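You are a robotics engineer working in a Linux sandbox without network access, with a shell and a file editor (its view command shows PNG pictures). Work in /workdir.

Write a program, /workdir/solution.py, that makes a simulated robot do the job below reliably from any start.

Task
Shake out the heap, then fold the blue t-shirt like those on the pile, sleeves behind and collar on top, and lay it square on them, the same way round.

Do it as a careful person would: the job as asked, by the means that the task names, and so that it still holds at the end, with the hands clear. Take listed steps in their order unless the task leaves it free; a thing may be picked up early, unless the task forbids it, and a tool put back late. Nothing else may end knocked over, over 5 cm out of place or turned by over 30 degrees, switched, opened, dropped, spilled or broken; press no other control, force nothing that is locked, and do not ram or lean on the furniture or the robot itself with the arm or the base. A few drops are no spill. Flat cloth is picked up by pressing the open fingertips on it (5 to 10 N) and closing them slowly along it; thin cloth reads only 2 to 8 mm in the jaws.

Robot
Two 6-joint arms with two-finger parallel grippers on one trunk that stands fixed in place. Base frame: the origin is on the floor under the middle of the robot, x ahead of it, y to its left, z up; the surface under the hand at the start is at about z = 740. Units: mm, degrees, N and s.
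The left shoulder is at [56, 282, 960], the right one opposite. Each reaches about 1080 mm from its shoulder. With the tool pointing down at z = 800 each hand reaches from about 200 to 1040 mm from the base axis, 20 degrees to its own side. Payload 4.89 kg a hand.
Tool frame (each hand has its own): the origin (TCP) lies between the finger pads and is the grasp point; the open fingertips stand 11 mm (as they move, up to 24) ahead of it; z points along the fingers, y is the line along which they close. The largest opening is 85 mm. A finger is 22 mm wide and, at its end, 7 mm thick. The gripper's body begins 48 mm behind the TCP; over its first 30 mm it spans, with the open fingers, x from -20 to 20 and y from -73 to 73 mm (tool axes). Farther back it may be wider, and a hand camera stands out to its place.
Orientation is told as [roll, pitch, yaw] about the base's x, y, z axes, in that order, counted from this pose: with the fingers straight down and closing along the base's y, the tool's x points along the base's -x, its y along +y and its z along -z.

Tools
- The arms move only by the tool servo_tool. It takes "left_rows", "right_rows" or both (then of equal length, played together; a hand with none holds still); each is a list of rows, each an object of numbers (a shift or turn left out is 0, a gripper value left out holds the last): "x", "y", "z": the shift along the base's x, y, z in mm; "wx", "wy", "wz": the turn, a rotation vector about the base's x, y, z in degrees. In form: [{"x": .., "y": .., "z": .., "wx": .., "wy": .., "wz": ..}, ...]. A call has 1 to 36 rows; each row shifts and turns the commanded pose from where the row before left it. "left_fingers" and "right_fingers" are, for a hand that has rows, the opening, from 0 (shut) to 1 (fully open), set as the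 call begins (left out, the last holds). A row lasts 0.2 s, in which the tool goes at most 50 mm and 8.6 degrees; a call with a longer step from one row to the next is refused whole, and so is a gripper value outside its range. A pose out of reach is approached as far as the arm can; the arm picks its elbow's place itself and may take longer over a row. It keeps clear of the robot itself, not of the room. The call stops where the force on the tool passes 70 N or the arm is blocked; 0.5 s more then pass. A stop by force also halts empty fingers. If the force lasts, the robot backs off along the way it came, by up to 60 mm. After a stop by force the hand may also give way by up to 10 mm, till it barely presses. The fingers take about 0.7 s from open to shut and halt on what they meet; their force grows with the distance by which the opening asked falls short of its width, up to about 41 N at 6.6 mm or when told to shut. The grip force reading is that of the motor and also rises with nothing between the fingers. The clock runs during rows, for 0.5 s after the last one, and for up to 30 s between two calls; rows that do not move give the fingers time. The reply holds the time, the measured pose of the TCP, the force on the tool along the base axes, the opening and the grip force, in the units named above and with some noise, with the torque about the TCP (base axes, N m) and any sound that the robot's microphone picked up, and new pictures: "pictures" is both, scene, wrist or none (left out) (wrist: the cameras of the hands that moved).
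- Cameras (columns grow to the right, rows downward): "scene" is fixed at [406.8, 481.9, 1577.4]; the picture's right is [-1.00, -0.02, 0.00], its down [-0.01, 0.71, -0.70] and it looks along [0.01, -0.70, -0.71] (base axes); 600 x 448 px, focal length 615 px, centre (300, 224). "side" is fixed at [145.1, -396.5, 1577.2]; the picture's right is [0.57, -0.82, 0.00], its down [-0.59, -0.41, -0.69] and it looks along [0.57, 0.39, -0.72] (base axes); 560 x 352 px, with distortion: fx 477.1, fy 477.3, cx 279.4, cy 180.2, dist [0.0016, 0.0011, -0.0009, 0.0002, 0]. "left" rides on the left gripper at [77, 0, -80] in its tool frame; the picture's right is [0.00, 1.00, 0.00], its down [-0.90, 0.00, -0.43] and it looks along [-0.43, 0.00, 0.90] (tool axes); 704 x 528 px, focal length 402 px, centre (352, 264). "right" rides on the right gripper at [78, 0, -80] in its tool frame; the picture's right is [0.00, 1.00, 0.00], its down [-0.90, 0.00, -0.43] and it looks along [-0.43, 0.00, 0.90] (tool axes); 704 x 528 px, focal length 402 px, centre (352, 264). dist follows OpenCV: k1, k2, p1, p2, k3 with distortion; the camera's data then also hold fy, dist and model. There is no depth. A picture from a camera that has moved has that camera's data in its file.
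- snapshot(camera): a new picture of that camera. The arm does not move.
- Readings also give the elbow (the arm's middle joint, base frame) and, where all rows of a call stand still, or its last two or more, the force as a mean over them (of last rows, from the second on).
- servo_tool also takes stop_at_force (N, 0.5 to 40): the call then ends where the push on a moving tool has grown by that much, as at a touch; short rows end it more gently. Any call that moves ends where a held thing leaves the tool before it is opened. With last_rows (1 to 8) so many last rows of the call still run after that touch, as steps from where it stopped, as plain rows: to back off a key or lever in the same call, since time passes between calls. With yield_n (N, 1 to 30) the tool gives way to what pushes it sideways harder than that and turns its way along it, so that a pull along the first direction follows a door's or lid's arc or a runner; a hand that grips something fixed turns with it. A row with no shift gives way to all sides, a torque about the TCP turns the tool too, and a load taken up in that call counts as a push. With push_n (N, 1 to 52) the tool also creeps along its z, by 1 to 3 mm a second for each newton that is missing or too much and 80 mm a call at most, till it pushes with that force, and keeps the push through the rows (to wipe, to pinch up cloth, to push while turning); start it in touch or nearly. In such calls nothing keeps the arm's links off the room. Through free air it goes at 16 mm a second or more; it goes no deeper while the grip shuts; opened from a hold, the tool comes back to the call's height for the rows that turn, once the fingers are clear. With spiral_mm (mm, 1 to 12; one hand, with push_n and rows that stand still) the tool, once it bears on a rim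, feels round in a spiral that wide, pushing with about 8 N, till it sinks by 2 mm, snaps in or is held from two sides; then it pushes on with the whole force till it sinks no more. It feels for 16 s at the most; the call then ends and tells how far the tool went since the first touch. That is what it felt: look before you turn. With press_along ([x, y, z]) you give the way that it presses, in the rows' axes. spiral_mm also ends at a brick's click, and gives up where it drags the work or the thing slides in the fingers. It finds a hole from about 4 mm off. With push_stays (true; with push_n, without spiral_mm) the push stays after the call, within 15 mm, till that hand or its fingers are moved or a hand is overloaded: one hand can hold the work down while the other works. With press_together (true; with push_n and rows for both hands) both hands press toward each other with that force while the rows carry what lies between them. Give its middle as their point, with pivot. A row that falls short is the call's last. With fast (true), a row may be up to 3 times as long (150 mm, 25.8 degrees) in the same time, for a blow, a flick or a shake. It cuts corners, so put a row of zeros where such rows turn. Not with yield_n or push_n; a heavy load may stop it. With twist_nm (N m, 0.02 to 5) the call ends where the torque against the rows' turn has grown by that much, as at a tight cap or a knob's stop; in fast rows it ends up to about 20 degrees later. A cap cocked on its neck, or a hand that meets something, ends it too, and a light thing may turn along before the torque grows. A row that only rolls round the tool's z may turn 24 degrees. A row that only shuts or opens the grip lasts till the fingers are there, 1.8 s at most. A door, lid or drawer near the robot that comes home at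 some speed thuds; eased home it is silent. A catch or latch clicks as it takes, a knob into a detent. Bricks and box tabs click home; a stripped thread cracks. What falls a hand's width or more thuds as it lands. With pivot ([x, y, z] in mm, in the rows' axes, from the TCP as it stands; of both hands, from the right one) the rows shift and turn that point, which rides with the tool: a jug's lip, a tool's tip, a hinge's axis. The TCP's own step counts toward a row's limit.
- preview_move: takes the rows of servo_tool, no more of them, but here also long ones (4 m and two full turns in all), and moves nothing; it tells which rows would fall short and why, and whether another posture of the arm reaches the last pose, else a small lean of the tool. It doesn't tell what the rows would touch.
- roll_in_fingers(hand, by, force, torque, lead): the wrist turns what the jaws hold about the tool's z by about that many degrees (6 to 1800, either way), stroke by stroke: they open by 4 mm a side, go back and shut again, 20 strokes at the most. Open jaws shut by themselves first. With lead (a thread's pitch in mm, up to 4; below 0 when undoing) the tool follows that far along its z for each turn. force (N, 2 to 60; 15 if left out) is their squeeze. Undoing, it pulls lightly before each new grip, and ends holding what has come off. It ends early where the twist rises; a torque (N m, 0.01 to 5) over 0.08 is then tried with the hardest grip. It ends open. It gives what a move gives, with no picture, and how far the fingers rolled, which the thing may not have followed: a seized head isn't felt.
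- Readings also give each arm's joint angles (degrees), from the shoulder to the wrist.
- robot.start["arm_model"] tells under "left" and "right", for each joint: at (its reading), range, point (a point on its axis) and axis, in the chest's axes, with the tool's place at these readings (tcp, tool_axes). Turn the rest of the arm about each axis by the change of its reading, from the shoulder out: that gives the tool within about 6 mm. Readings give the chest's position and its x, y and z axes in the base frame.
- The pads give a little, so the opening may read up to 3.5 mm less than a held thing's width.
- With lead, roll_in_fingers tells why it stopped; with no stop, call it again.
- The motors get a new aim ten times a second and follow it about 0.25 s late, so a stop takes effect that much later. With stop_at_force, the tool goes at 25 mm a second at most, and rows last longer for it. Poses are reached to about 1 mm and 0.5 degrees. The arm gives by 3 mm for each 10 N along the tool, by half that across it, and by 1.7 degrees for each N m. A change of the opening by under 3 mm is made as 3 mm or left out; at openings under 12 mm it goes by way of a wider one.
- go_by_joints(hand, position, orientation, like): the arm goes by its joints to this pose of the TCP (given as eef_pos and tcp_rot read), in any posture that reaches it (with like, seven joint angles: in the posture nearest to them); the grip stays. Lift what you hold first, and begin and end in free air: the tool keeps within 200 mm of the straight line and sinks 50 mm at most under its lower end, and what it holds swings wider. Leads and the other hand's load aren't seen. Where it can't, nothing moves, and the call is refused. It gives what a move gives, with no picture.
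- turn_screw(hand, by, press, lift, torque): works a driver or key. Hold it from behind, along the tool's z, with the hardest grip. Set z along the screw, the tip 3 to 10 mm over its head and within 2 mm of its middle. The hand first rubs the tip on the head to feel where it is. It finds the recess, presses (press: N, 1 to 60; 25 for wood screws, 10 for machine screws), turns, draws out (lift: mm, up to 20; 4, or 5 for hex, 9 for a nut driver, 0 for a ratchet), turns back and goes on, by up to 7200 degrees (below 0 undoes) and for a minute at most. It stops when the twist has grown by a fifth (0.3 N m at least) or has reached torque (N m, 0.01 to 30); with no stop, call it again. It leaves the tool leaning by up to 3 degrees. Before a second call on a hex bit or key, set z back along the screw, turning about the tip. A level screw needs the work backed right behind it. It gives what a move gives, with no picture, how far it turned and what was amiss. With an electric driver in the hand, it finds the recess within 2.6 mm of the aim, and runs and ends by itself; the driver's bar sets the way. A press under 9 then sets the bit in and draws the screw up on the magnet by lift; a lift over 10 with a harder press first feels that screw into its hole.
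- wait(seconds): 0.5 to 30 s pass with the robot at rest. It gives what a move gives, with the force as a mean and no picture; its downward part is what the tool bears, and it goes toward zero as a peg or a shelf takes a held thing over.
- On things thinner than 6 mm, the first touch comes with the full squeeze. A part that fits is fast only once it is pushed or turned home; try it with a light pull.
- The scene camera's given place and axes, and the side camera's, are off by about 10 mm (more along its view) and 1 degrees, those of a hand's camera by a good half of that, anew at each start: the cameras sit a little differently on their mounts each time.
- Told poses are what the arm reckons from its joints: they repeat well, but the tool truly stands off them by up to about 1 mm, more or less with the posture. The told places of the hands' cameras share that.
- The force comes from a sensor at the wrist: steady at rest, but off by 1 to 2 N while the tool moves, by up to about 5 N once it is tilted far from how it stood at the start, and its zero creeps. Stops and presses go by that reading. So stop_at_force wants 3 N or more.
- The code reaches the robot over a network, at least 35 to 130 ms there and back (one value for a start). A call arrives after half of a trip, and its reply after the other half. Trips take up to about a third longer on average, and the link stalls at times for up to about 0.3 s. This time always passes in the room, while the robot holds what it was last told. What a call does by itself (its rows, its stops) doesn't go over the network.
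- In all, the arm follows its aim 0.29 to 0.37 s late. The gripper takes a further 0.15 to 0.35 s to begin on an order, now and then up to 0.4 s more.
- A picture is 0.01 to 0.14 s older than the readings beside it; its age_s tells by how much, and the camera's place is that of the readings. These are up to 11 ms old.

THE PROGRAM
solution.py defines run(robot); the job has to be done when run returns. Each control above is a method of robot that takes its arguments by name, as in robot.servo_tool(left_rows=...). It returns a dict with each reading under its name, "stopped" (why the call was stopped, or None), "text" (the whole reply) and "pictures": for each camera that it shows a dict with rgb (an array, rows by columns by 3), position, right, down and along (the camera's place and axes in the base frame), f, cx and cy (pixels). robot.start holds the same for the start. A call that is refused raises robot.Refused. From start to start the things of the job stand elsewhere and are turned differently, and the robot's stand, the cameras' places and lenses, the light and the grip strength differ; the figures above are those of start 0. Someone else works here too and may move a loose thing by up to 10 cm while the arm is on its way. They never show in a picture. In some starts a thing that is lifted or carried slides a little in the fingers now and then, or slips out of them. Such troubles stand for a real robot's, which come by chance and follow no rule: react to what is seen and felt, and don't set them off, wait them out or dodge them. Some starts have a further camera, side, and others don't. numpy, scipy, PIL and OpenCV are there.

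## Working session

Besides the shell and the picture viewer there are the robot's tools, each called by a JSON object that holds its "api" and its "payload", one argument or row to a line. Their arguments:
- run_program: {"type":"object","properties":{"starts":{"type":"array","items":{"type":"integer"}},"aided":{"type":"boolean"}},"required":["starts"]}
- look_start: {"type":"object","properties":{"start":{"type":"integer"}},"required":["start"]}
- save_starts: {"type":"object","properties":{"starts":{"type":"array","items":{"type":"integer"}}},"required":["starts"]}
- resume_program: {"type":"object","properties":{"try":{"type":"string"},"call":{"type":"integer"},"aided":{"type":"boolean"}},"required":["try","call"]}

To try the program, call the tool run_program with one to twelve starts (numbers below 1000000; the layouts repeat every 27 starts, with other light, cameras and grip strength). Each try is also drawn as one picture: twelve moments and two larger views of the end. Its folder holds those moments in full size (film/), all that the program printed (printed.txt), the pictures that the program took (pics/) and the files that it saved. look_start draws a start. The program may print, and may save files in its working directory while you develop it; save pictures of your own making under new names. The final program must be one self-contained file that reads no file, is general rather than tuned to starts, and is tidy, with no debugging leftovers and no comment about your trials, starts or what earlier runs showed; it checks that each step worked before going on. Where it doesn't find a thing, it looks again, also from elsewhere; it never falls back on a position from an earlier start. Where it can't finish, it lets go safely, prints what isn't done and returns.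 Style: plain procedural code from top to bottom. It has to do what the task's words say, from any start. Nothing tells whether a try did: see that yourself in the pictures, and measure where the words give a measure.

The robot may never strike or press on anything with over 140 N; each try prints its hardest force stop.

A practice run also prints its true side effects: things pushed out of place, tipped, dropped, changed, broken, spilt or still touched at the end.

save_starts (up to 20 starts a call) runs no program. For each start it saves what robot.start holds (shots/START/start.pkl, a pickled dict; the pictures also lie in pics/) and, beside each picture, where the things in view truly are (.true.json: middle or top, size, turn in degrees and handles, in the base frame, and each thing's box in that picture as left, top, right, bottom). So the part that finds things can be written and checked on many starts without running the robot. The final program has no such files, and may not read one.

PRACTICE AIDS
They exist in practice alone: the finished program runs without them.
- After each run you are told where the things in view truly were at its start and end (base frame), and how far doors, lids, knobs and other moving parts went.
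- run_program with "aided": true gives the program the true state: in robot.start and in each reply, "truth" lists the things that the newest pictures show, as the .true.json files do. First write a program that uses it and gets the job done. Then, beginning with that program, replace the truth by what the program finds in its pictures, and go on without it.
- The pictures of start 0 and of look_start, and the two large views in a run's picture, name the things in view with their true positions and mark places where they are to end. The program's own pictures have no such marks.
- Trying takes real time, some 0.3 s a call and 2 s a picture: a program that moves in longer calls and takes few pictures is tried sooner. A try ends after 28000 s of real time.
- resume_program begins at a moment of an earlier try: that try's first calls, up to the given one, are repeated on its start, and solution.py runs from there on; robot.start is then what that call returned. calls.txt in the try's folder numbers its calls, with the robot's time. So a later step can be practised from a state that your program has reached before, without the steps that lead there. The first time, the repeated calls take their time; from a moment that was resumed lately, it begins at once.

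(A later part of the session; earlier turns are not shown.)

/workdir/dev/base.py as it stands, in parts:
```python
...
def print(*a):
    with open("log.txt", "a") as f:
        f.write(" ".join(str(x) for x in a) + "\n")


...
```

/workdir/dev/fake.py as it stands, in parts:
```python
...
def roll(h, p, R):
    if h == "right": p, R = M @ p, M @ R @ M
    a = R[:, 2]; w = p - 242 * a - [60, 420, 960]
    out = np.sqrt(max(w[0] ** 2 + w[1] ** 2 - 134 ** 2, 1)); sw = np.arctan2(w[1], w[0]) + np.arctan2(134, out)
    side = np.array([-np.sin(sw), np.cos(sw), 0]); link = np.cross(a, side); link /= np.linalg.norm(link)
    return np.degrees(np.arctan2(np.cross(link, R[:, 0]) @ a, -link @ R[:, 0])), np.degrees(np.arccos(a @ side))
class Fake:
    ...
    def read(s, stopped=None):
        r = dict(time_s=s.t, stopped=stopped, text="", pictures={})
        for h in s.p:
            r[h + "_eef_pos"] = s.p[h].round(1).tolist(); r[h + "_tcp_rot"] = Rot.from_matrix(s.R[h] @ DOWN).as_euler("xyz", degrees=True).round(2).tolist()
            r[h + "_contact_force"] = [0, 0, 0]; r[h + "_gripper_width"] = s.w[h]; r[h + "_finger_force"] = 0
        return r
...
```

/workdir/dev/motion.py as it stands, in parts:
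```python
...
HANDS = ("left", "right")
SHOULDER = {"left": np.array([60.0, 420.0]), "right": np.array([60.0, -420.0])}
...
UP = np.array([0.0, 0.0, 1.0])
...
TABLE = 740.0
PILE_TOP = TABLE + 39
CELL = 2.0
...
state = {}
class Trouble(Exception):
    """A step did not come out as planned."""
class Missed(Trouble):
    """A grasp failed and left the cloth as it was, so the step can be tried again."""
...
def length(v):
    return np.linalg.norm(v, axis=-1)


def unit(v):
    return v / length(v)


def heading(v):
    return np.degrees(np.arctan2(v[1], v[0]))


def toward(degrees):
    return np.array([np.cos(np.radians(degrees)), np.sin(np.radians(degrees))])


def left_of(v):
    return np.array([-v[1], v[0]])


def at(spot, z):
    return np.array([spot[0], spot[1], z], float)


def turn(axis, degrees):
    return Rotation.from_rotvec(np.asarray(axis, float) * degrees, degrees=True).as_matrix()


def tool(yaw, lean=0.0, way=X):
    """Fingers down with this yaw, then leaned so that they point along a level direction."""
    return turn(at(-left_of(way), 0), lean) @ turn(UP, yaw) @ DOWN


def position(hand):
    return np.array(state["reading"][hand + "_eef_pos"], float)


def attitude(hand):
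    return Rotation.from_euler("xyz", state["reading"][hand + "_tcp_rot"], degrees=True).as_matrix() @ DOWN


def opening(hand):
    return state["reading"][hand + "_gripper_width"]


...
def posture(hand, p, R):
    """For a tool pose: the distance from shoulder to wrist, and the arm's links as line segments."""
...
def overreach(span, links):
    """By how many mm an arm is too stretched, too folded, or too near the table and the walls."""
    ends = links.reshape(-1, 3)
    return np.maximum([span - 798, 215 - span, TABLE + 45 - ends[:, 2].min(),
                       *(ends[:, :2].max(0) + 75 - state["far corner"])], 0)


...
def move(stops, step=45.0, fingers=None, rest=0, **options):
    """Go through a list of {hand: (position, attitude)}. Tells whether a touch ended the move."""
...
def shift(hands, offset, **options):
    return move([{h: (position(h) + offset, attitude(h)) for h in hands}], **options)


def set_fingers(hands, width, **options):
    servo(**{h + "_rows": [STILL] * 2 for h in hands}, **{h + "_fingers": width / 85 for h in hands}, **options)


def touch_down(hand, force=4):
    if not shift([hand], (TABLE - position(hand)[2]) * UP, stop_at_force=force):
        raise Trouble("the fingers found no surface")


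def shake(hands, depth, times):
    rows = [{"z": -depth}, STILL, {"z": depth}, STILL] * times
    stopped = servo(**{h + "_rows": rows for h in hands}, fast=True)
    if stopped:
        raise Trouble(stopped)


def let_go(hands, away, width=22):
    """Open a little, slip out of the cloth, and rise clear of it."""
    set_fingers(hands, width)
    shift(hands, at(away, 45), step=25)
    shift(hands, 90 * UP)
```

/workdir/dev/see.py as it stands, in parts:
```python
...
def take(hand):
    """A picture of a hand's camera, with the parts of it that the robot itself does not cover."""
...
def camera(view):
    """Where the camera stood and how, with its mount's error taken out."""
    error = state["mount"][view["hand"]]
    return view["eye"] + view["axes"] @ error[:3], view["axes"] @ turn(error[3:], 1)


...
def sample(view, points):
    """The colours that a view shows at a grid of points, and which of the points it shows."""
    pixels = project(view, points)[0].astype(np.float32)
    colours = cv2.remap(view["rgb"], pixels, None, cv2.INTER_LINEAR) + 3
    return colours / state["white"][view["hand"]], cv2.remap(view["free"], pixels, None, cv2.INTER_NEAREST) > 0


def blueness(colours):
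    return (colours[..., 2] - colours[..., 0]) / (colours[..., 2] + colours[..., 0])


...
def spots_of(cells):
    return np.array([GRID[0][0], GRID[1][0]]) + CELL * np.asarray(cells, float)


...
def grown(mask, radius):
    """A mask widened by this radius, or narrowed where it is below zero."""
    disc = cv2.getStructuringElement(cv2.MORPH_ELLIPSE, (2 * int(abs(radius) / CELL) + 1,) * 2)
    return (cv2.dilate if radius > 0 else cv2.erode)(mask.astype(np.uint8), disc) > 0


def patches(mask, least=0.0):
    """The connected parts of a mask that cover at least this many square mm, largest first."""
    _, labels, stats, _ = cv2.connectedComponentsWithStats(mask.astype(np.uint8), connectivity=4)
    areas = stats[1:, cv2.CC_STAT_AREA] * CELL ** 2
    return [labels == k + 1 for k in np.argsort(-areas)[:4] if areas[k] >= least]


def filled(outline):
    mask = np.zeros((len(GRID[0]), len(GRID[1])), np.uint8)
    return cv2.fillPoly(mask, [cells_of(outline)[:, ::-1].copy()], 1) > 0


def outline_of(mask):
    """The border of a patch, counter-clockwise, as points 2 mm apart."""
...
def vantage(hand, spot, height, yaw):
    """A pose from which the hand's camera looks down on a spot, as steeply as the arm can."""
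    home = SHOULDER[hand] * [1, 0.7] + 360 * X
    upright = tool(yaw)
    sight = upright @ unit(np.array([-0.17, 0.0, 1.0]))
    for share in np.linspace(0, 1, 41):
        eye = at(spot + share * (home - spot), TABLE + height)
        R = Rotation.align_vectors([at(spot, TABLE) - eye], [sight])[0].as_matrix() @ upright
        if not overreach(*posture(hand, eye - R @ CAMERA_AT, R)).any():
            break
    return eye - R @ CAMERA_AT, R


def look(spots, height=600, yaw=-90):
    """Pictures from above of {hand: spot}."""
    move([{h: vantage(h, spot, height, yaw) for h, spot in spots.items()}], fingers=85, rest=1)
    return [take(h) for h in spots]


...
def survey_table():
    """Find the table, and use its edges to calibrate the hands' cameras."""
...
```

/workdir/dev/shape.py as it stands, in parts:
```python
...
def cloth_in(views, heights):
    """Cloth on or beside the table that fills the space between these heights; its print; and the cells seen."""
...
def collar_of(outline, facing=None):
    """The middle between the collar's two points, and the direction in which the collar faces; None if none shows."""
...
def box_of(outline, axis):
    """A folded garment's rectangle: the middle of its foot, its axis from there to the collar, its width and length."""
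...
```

View /workdir/dev/m.png

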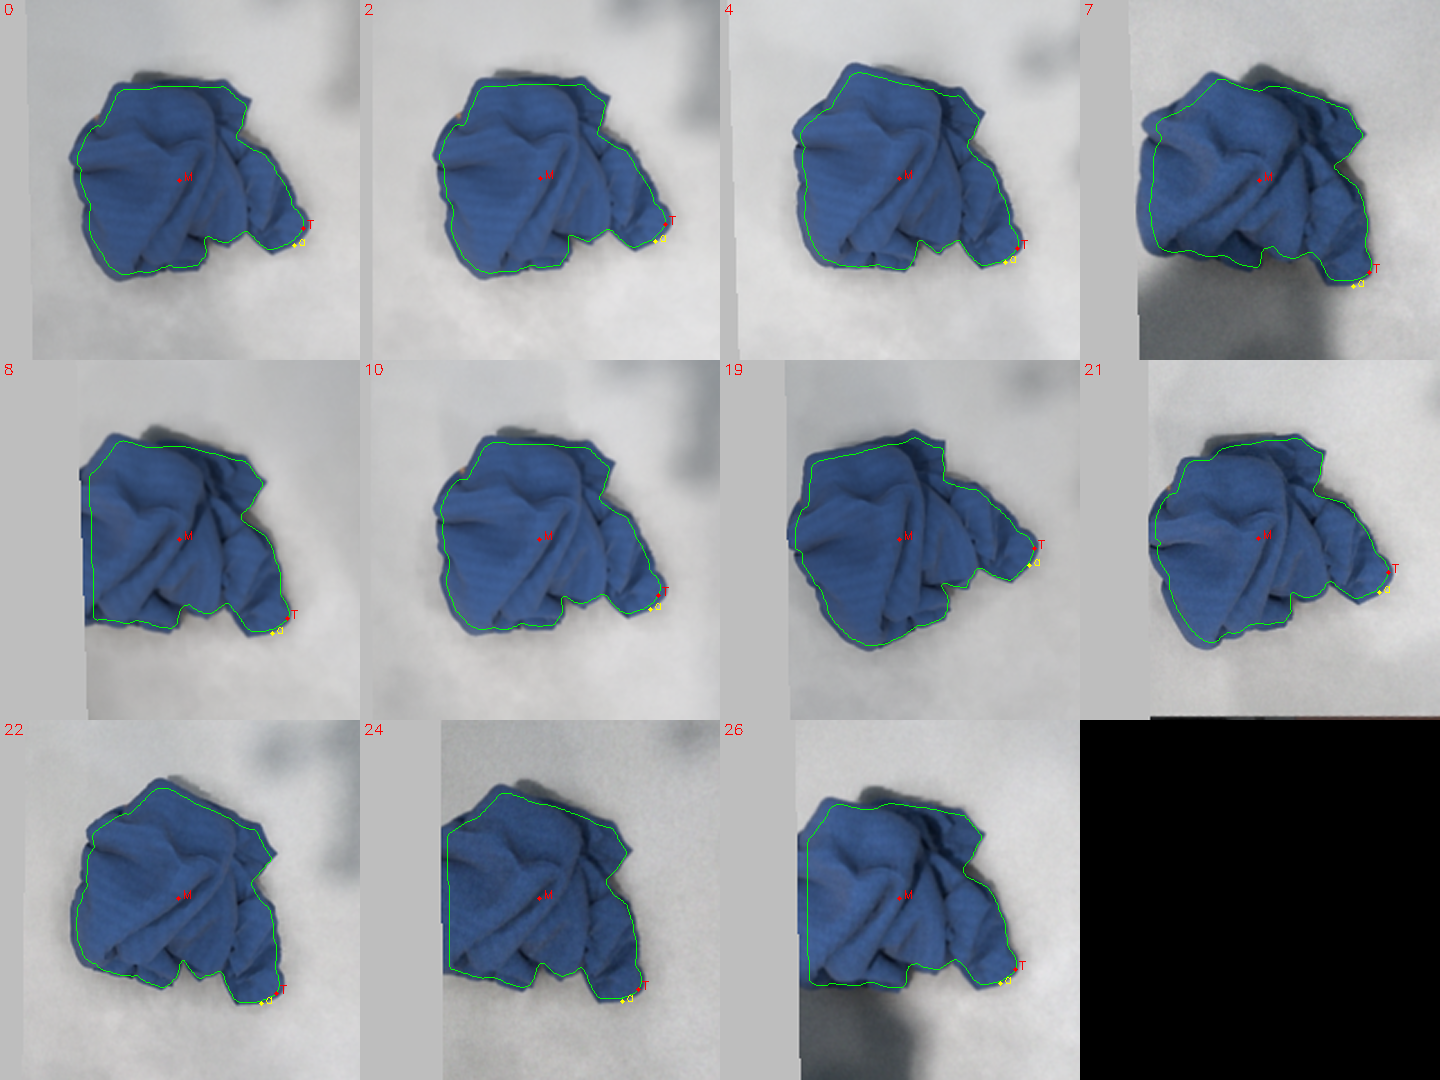

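```bash
cd /workdir/dev; sed -i 's/np.array(\[-0.17, 0.0, 1.0\])/np.array([-0.21, 0.0, 1.0])/' see.py
cat >> shape.py <<'E'
def middle_of(box):
    return box["foot"] + box["axis"] * box["length"] / 2


def centre_of(mask):
    return spots_of(np.argwhere(mask).mean(0))


def nearest(outline, spot):
    return outline[length(outline - spot).argmin()]


def inward_at(outline, spot):
    """The direction into the cloth from a spot on its outline."""
    k = length(outline - spot).argmin()
    return left_of(unit(outline[(k + 12) % len(outline)] - outline[k - 12]))


def line_through(points):
    """The straight line that most of these points lie on: a point, the direction, and the typical miss."""
    fit = cv2.fitLine(points.astype(np.float32), cv2.DIST_WELSCH, 6, 0.01, 0.001).ravel().astype(float)
    return fit[2:], fit[:2], np.percentile(abs((points - fit[2:]) @ left_of(fit[:2])), 70)


def edge_facing(outline, direction):
    """The points of an outline at which it faces this direction, to within 25 degrees."""
    return outline[unit((np.roll(outline, -6, 0) - np.roll(outline, 6, 0))) @ left_of(direction) > 0.9]


# ---------------------------------------------------------------- finding the shirts

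def inspect(spots, heights, pick, again=2):
    """Look down on {hand: spot}, and again where a picked patch of cloth runs out of sight. Gives it and its print."""
    views = []
    for _ in range(again + 1):
        views += look(spots)
        cloth, printed, seen = cloth_in(views, heights)
        patch = pick(cloth)
        hidden = patches(grown(patch, 6) & ~seen, 120)
        if not hidden:
            break
        spot = centre_of(hidden[0])
        spots = {h: spot + other - nearest(np.array([*spots.values()]), spot) for h, other in spots.items()}
    state["views"] = views
    return patch, printed & patch


def find_shirt(spots, again=2):
    """The outline of the loose shirt, and where its print shows (None if it does not)."""
    def pick(cloth):
        found = patches(cloth & ~grown(filled(state["pile"]["outline"]), 10), 2e4)
        if not found:
            raise Trouble("the shirt is not where it was expected")
        return found[0]

    patch, printed = inspect(spots, [TABLE + 4], pick, again)
    return outline_of(patch), centre_of(printed) if printed.sum() * CELL ** 2 > 2000 else None


def find_pile(spot, axis=None, top=PILE_TOP):
    """Measure the pile, which stands near this spot."""
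    def pick(cloth):
        found = patches(cloth, 5e4)
        if not found:
            raise Trouble("the pile is not where it was expected")
        return min(found, key=lambda patch: length(centre_of(patch) - spot))

    outline = outline_of(inspect({"left": spot}, [top - 17, top - 2], pick)[0])
    if axis is None:
        collar = collar_of(outline)
        if collar is None:
            raise Trouble("the pile shows no collar")
        axis = collar[1]
    state["pile"] = box_of(outline, axis)
    return state["pile"]


def find_both(views):
    """Roughly where the pile and the loose shirt lie: the pile is the larger and squarer of the two."""
    found = patches(cloth_in(views, [PILE_TOP - 17, PILE_TOP - 2])[0], 1.5e4)
    if len(found) < 2:
        raise Trouble("the heap and the pile cannot be told apart")
    found.sort(key=lambda patch: -patch.sum() ** 2 / np.prod(cv2.minAreaRect(outline_of(patch).astype(np.float32))[1]))
    return centre_of(found[0]), centre_of(found[1])


E
python3 - <<'E'
s=open('motion.py').read()
s=s.replace("    return v / length(v)\n","    return v / length(v)[..., None]\n")
open('motion.py','w').write(s)
E
cat > steps.py <<'E'
# ---------------------------------------------------------------- handling cloth

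def radius(hand, spot):
    return length(spot - SHOULDER[hand])


def x_at(hand, y, distance):
    """The x at which a hand at this y is this far from its shoulder."""
    return SHOULDER[hand][0] + np.sqrt(max(distance ** 2 - (y - SHOULDER[hand][1]) ** 2, 0))


def grip(hand, spot, line, usual):
    """A spot, and a yaw near the usual one that closes the fingers as nearly along a line as lets both tips touch."""
    wanted = usual + (heading(line) - usual) % 180 - 90
    for change in sorted(range(-90, 91, 5), key=abs):
        for lean in sorted(range(-40, 51, 2), key=abs):
            R = tool(wanted + change, lean, unit(spot - SHOULDER[hand]))
            if not overreach(*posture(hand, at(spot, TABLE + 30), R))[:2].any():
                if abs(R[2, 1]) < 0.09:
                    return spot, wanted + change
                break
    raise Trouble("the cloth lies out of reach")


def check_unmoved(hand, spot):
    """Make sure that the cloth under a hovering hand lies as it did in the last look."""
    around = np.dstack([*np.mgrid[-45:45:3, -45:45:3], np.zeros((30, 30))]) + at(spot, TABLE + 8)
    colours, seen = sample(take(hand), around)
    for view in state["views"]:
        earlier, shown = sample(view, around)
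        both = seen & shown
        if both.sum() > 400 and np.mean((blueness(colours) > 0.22)[both] != (blueness(earlier) > 0.22)[both]) < 0.25:
            return
    raise Missed("the cloth has been moved")


def pinch(grips, width=44, push=7, top=TABLE + 8, hover=140):
    """Press the open fingertips on the cloth at {hand: (spot, yaw)} and close them."""
    move([{h: (at(spot, top + hover), tool(yaw)) for h, (spot, yaw) in grips.items()}], fingers=width, rest=1)
    for hand, (spot, _) in grips.items():
        check_unmoved(hand, spot)
    move([{h: (at(spot, top + 40), tool(yaw)) for h, (spot, yaw) in grips.items()}])
    for hand in grips:
        touch_down(hand)
    set_fingers(grips, 0, push_n=push, press_along=[0, 0, -1])
    if min(map(opening, grips)) < 1:
        let_go(grips, [0, 0], width)
        raise Missed("a pinch came up empty")


def pair(right, left, z, yaw=-90, lean=0, way=X):
    """Poses for both hands at one height, with the same attitude."""
    return {"left": (at(left, z), tool(yaw, lean, way)), "right": (at(right, z), tool(yaw, lean, way))}


def raise_and_stretch(right, way, span, z, yaw=-90):
    """Lift what both hands hold into a line from this place of the right hand, and pull it just taut."""
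    goal = pair(right + 20 * way, right + (span - 25) * way, z, yaw)
    if max(position(h)[2] for h in HANDS) < 1000:
        move([{h: (at(0.75 * position(h) + 0.25 * goal[h][0], 1000), attitude(h)) for h in HANDS}, goal])
    else:
        move([goal])
    for step, options in ((55, {"stop_at_force": 3}), (-4, {})):
        move([{h: (position(h) + at(way, 0) * step * sign, attitude(h)) for h, sign in zip(HANDS, (1, -1))}], **options)
    return (position("left") - position("right"))[:2]


def fold_over(grips, point, normal, rise=0.35, lean=0):
    """Carry the pinched spots in arcs to their mirror images across a line, and let go."""
    stops = []
    for t in np.linspace(0, 1, 7)[1:]:
        stops.append({})
        for hand, (spot, yaw) in grips.items():
            distance = 2 * (point - spot) @ normal
            share = t / 2 + (1 - np.cos(np.pi * t)) / 4
            z = TABLE + 28 + 11 * t + rise * distance * np.sin(np.pi * t)
            stops[-1][hand] = at(spot + share * distance * normal, z), tool(yaw, lean * t, -normal)
    move(stops, step=33)
    let_go(grips, lean * normal, 34 - lean * 0.8)


def retried(step, *arguments):
    """Do a step, up to three times while its grasp misses."""
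    for _ in range(2):
        try:
            return step(*arguments)
        except Missed as trouble:
            print("Trying again:", trouble)
    return step(*arguments)


# ---------------------------------------------------------------- shaking out

def outermost_tip(outline):
    """The middle of the end of the lobe that sticks out farthest from a heap."""
    reach = length(outline - centre_of(filled(outline)))
    lobe = (reach > reach.max() - 20) & (length(outline - outline[reach.argmax()]) < 70)
    return nearest(outline, outline[lobe].mean(0))


def lift_by_tip(spot):
    """Take the shirt up by its outermost tip and shake it out."""
    outline, _ = find_shirt({"right": spot})
    tip = outermost_tip(outline)
    inward = unit(centre_of(filled(outline)) - tip)
    pinch({"right": grip("right", tip + 13 * inward, inward, -45)}, width=50, top=TABLE + 20, hover=190)
    over = state["near corner"] + [300, 380]
    way = unit(over - SHOULDER["right"])
    over = SHOULDER["right"] + way * min(radius("right", over), 745)
    move([{"right": (at(position("right"), 1000), attitude("right"))},
          {"right": (at(over, 1400), tool(heading(way), 50, way))},
          {"right": (at(over, 1690), tool(heading(way), 90, way))}])
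    shake(["right"], 120, 3)


def sight_lowest_corner(spot, azimuth, distance):
    """Look sideways at the hanging shirt. Gives the camera's place and its lowest corner as seen from there."""
    R = tool(azimuth, 80, toward(azimuth))
    move([{"left": (spot - distance * R[:, 2], R)}], fingers=85, rest=2)
    view = take("left")
    eye = camera(view)[0]
    across, heights = np.arange(-170, 170, CELL), np.arange(1400, 790, -CELL)
    points = at(spot, 0) + across[:, None] * at(left_of(toward(azimuth)), 0) + heights[:, None, None] * UP
    colours, seen = sample(view, points)
    found = patches(grown(grown(seen & (blueness(colours) > 0.33), -2), 2), 1500)
    if not found:
        raise Trouble("nothing hangs from the hand")
    rows, columns = np.nonzero(found[0])
    return eye, points[rows.max(), int(columns[rows >= rows.max() - 3].mean())]


def catch_lowest_corner():
    """With the left hand, take the corner of the shirt that hangs lowest."""
    corner = position("right") - 735 * UP
    distance = radius("left", corner[:2])
    azimuth = heading(corner[:2] - SHOULDER["left"]) - np.degrees(np.arccos(min((distance + 51000 / distance) / 884, 1)))
    eye, corner = sight_lowest_corner(corner, azimuth - 40, 330)
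    other_eye, other = sight_lowest_corner(corner + 22 * UP, azimuth, 200)
    shares = np.linalg.lstsq(np.stack([corner - eye, other_eye - other], 1), other_eye - eye, rcond=None)[0]
    corner = other_eye + shares[1] * (other - other_eye)
    if length(corner - eye - shares[0] * (corner - eye) / shares[0]) > 1e9:
        raise Missed("the two views disagree about the lowest corner")
    R = attitude("left")
    move([{"left": (corner + 22 * UP + depth * R[:, 2], R)} for depth in (-120, 10)], step=35)
    set_fingers(["left"], 0)
    if opening("left") < 1:
        set_fingers(["left"], 85)
        shift(["left"], -200 * R[:, 2])
        raise Missed("the lowest corner was not caught")


def lay_diagonally():
    """Stretch the shirt between its two corners and draw it out on the table; the right hand lets go."""
    span = length(position("left") - position("right")) + 15
    front, y = state["near corner"] + [-60, 40]
    right = np.array([max(front, x_at("right", y, 315)), y])
    way = unit(np.array([max(right[0], x_at("left", y + span, 315)) - right[0], span]))
    line = raise_and_stretch(right + 330 * X, way, span, 1330)
    move([pair(right + x * X, right + x * X + line, z, lean=lean) for x, z, lean in ((400, 1300, 25), (400, 1200, 25), (0, 790, 0))])
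    let_go(["right"], [0, 0], 50)
    return right, unit(line)


# ---------------------------------------------------------------- folding

def lay_face_up(right, way):
    """The left hand holds a hem corner. Add the shoulder of that side, and spread the shirt toward the robot."""
    outline, _ = find_shirt({"right": right + 200 * way - 300 * left_of(way)}, again=0)
    collar = collar_of(outline, turn(UP, -125)[:2, :2] @ way)
    if collar is None:
        raise Trouble("the shirt has not fallen open")
    middle, out = collar
    shoulder = nearest(outline, middle + state["pile"]["width"] / 2 * left_of(out) - 30 * out)
    pinch({"right": grip("right", shoulder - 20 * out, left_of(out), -45)})
    front, y = state["near corner"] + [0, 75]
    end = np.clip(760, front + 400, front + 500)
    start = max(end - 440, 320)
    line = raise_and_stretch(np.array([start + 60, y]), toward(80), 610, 1310)
    shake(HANDS, 60, 2)
    stops = ((start, 1280), (start + 40, 1190), (end - 20, 790), (end, 772))
    move([pair(np.array([x, y]), [x, y] + line, z, -85) for x, z in stops], step=35)
    let_go(["left"], [0, 0], 50)


def lay_face_down():
    """The right hand holds a shoulder. Add the hem below it, and lay the shirt over with that side folded in."""
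    shoulder = position("right")[:2]
    outline, printed = find_shirt({"left": shoulder + [-150, 480]}, again=0)
    if printed is None:
        raise Trouble("the shirt does not lie face up")
    edge = edge_facing(outline, Y)
    point, way, miss = line_through(edge[edge[:, 1] > shoulder[1] + 450])
    way *= np.sign(way[0])
    ends = (outline[abs((outline - point) @ left_of(way)) < 25] - point) @ way
    if miss > 10 or np.ptp(ends) < 400:
        raise Trouble("the hem does not lie straight")
    hem = nearest(outline, point + way * ((ends.min() + ends.max()) / 2 + state["pile"]["width"] / 2))
    pinch({"left": grip("left", hem - 22 * left_of(way), way, -90)})
    span = length(position("left") - position("right"))
    front, y = state["near corner"] + [0, 55]
    end = np.clip(max(x_at("right", y, 410), x_at("left", y + span, 410)), front + 25, front + 130)
    start = min(end + 535, x_at("right", y, 1015), x_at("left", y + span, 1015))
    line = raise_and_stretch(np.array([min(shoulder[0], 760), y]), Y, span, 1330)
    shake(HANDS, 60, 2)
    stops = ((start, 1290, 55), (start, 1235, 55), (end + 55, 800, 40), (end, 770, 40))
    move([pair(np.array([x, y]), [x, y] + line, z, lean=lean) for x, z, lean in stops], step=35)
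    let_go(HANDS, [-45, 0])
    return np.array([end + 10, y - 40])


def fold_far_side(corner):
    """Fold the far sleeve and the far side in, so that the collar ends in the middle."""
    outline, _ = find_shirt({"left": corner + [190, 560], "right": corner + [230, 160]})
    point, axis, miss = line_through(edge_facing(outline, -X))
    axis *= -np.sign(axis[1])
    collar = collar_of(outline, axis)
    if collar is None or miss > 10:
        raise Trouble("the first fold does not lie straight")
    away = left_of(axis)
    below, beside = (collar[0] - outline) @ axis, (outline - point) @ away
    sleeve, hem = outline[beside.argmax()], outline[(beside + below).argmax()]
    width = np.clip(2 * (collar[0] - point) @ away, state["pile"]["width"] - 5, state["pile"]["width"] + 12)
    grips = {"left": grip("left", hem + 20 * (axis - away), away, -90), "right": grip("right", sleeve - 17 * away, away, -90)}
    pinch(grips)
    fold_over(grips, point + (width - 4) * away, -away)
    return point + width / 2 * away + axis * ((collar[0] - point) @ axis), axis


def fold_hem(collar, axis):
    """Fold the hem up to just under the collar."""
    outline, _ = find_shirt({"left": collar - 540 * axis, "right": collar - 140 * axis})
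    strip = box_of(outline, axis)
    axis = strip["axis"]
    spot, beside = strip["foot"] + 27 * axis, 100 * left_of(axis)
    if radius("right", spot + beside) < 940:
        grips = {"left": spot - beside, "right": spot + beside}
    elif radius("right", spot - beside) < 1020:
        grips = {"left": spot + beside, "right": spot - beside}
    else:
        grips = {"left": spot}
    grips = {h: grip(h, spot, axis, 0) for h, spot in grips.items()}
    pinch(grips, width=56, push=12, top=TABLE + 14)
    fold = strip["foot"] + (strip["length"] - state["pile"]["length"] - 4) * axis
    fold_over(grips, fold, axis, 0.35 if len(grips) > 1 else 0.22, 15)
    return fold + 180 * axis, axis


# ---------------------------------------------------------------- stacking

def astride(foot, face, z, lean=0):
    """Poses for both hands on the folded edge of a package whose front looks in this direction when it hangs."""
    return pair(foot - 90 * left_of(face), foot + 90 * left_of(face), z, heading(face) - 90, lean, face)


def way_to_draw(pile, package):
    """The shortest shift of the pile after which both hands reach over it, or None."""
    beside = -left_of(pile["axis"])
    others = cv2.convexHull(package["outline"].astype(np.float32))
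    for distance in range(0, 700, 10):
        for angle in (0, -10, -20, -30):
            offset = distance * toward(heading(beside) + angle)
            moved = pile["outline"][::5] + offset
            if (radius("right", pile["foot"] + offset + 320 * pile["axis"] + 90 * beside) < 1020
                    and moved[:, 0].min() > min(state["near corner"][0] + 10, pile["outline"][:, 0].min() - 1)
                    and max(cv2.pointPolygonTest(others, tuple(p), True) for p in moved) < -40):
                return offset
    return None


def draw_pile(offset):
    """Press on the middle of the pile and draw it over the table."""
    pile = state["pile"]
    spot, yaw = grip("left", middle_of(pile), pile["axis"], -90)
    move([{"left": (at(spot, PILE_TOP + z), tool(yaw))} for z in (160, 40)], fingers=43)
    touch_down("left")
    set_fingers(["left"], 43, push_n=25)
    shift(["left"], at(offset, 0), step=14, push_n=25)
    shift(["left"], 130 * UP)
    return find_pile(middle_of(pile) + offset, pile["axis"])


def lay_package(package, face_up, foot, axis, top):
    """Hang the package from its folded edge and lay it down face up, with that edge at foot."""
    face = package["axis"] if face_up else -package["axis"]
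    edge = package["foot"] + 8 * package["axis"]
    grips = {h: grip(h, p[:2], face, heading(face) - 90) for h, (p, _) in astride(edge, face, 0).items()}
    pinch(grips, width=56, push=12, top=package["top"])
    high = top + 390
    stops = [astride(edge + ahead * package["axis"], face, z) for ahead, z in
             ((5, package["top"] + 55), (100, package["top"] + 225), (210, high))]
    lifted, swing = edge + 210 * package["axis"], (heading(axis) - heading(face) + 180) % 360 - 180
    for share in (1 / 3, 2 / 3, 1):
        stops.append(astride(lifted + share * (foot + 250 * axis - lifted), toward(heading(face) + share * swing), high + 10, 30 * share))
    move(stops, step=35)
    stops = ((327, 390, 45), (327, 340, 45), (67, 75, 40), (7, 32, 40))
    move([astride(foot + ahead * axis, axis, top + z, lean) for ahead, z, lean in stops], step=30)
    let_go(HANDS, -50 * axis)


def push_pile(home):
    """Push the pile back by its side, with the fingertips just over the table."""
    for _ in range(5):
        pile = state["pile"]
        offset = middle_of(home) - middle_of(pile)
        twist = (heading(home["axis"]) - heading(pile["axis"]) + 180) % 360 - 180
        if length(offset) < 18 and abs(twist) < 8:
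            return
        normal = left_of(pile["axis"])
        if offset @ normal < 0.5 * length(offset):
            break
        spot = middle_of(pile) - pile["width"] / 2 * normal
        R = tool(heading(pile["axis"]) - 90, 12, normal)
        move([{"left": (at(spot - 36 * normal, TABLE + z), R)} for z in (190, 28)], fingers=85)
        touch_down("left")
        shift(["left"], 5 * UP)
        z, spot = position("left")[2], spot - 14 * normal
        move([{"left": (at(spot, z), R)}, {"left": (at(spot + offset, z), turn(UP, twist) @ R)}], step=16)
        move([{"left": (position("left") + at(-25 * normal, up), attitude("left"))} for up in (0, 130)])
        find_pile(middle_of(home), home["axis"], PILE_TOP + 12)
    if length(offset) > 40 or abs(twist) > 20:
        raise Trouble("the pile is not back in its place")


def stack(spot, axis):
    outline, _ = find_shirt({"right": spot})
    package = box_of(outline, axis) | {"top": TABLE + 20}
    pile = home = find_pile(middle_of(state["pile"]), state["pile"]["axis"])
    offset = way_to_draw(pile, package)
    if offset is None:
        raise Trouble("there is no room to bring the pile within reach")
    if offset.any():
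        pile = draw_pile(offset)
    move([{"left": (at(spot + [-120, 330], 1100), tool(0))}])
    package = box_of(find_shirt({"right": spot})[0], axis) | {"top": TABLE + 20}
    lay_package(package, False, pile["foot"], pile["axis"], PILE_TOP)
    move([{"right": (at(SHOULDER["right"] + [400, 150], 1150), tool(-90))}])
    find_pile(middle_of(pile), pile["axis"], PILE_TOP + 12)
    push_pile(home)


def run(robot):
    state.clear()
    state.update({"robot": robot, "reading": robot.start, "far corner": np.array([1e4, 1e4]),
                  "mount": {h: np.zeros(6) for h in HANDS}, "white": {h: 1.0 for h in HANDS}})
    try:
        pile, heap = find_both(survey_table())
        find_pile(pile)
        retried(lift_by_tip, heap)
        retried(catch_lowest_corner)
        retried(lay_face_up, *lay_diagonally())
        corner = retried(lay_face_down)
        stack(*retried(fold_hem, *retried(fold_far_side, corner)))
    except Trouble as trouble:
        print("Not done:", trouble)


E
```

```text
(no output)
```

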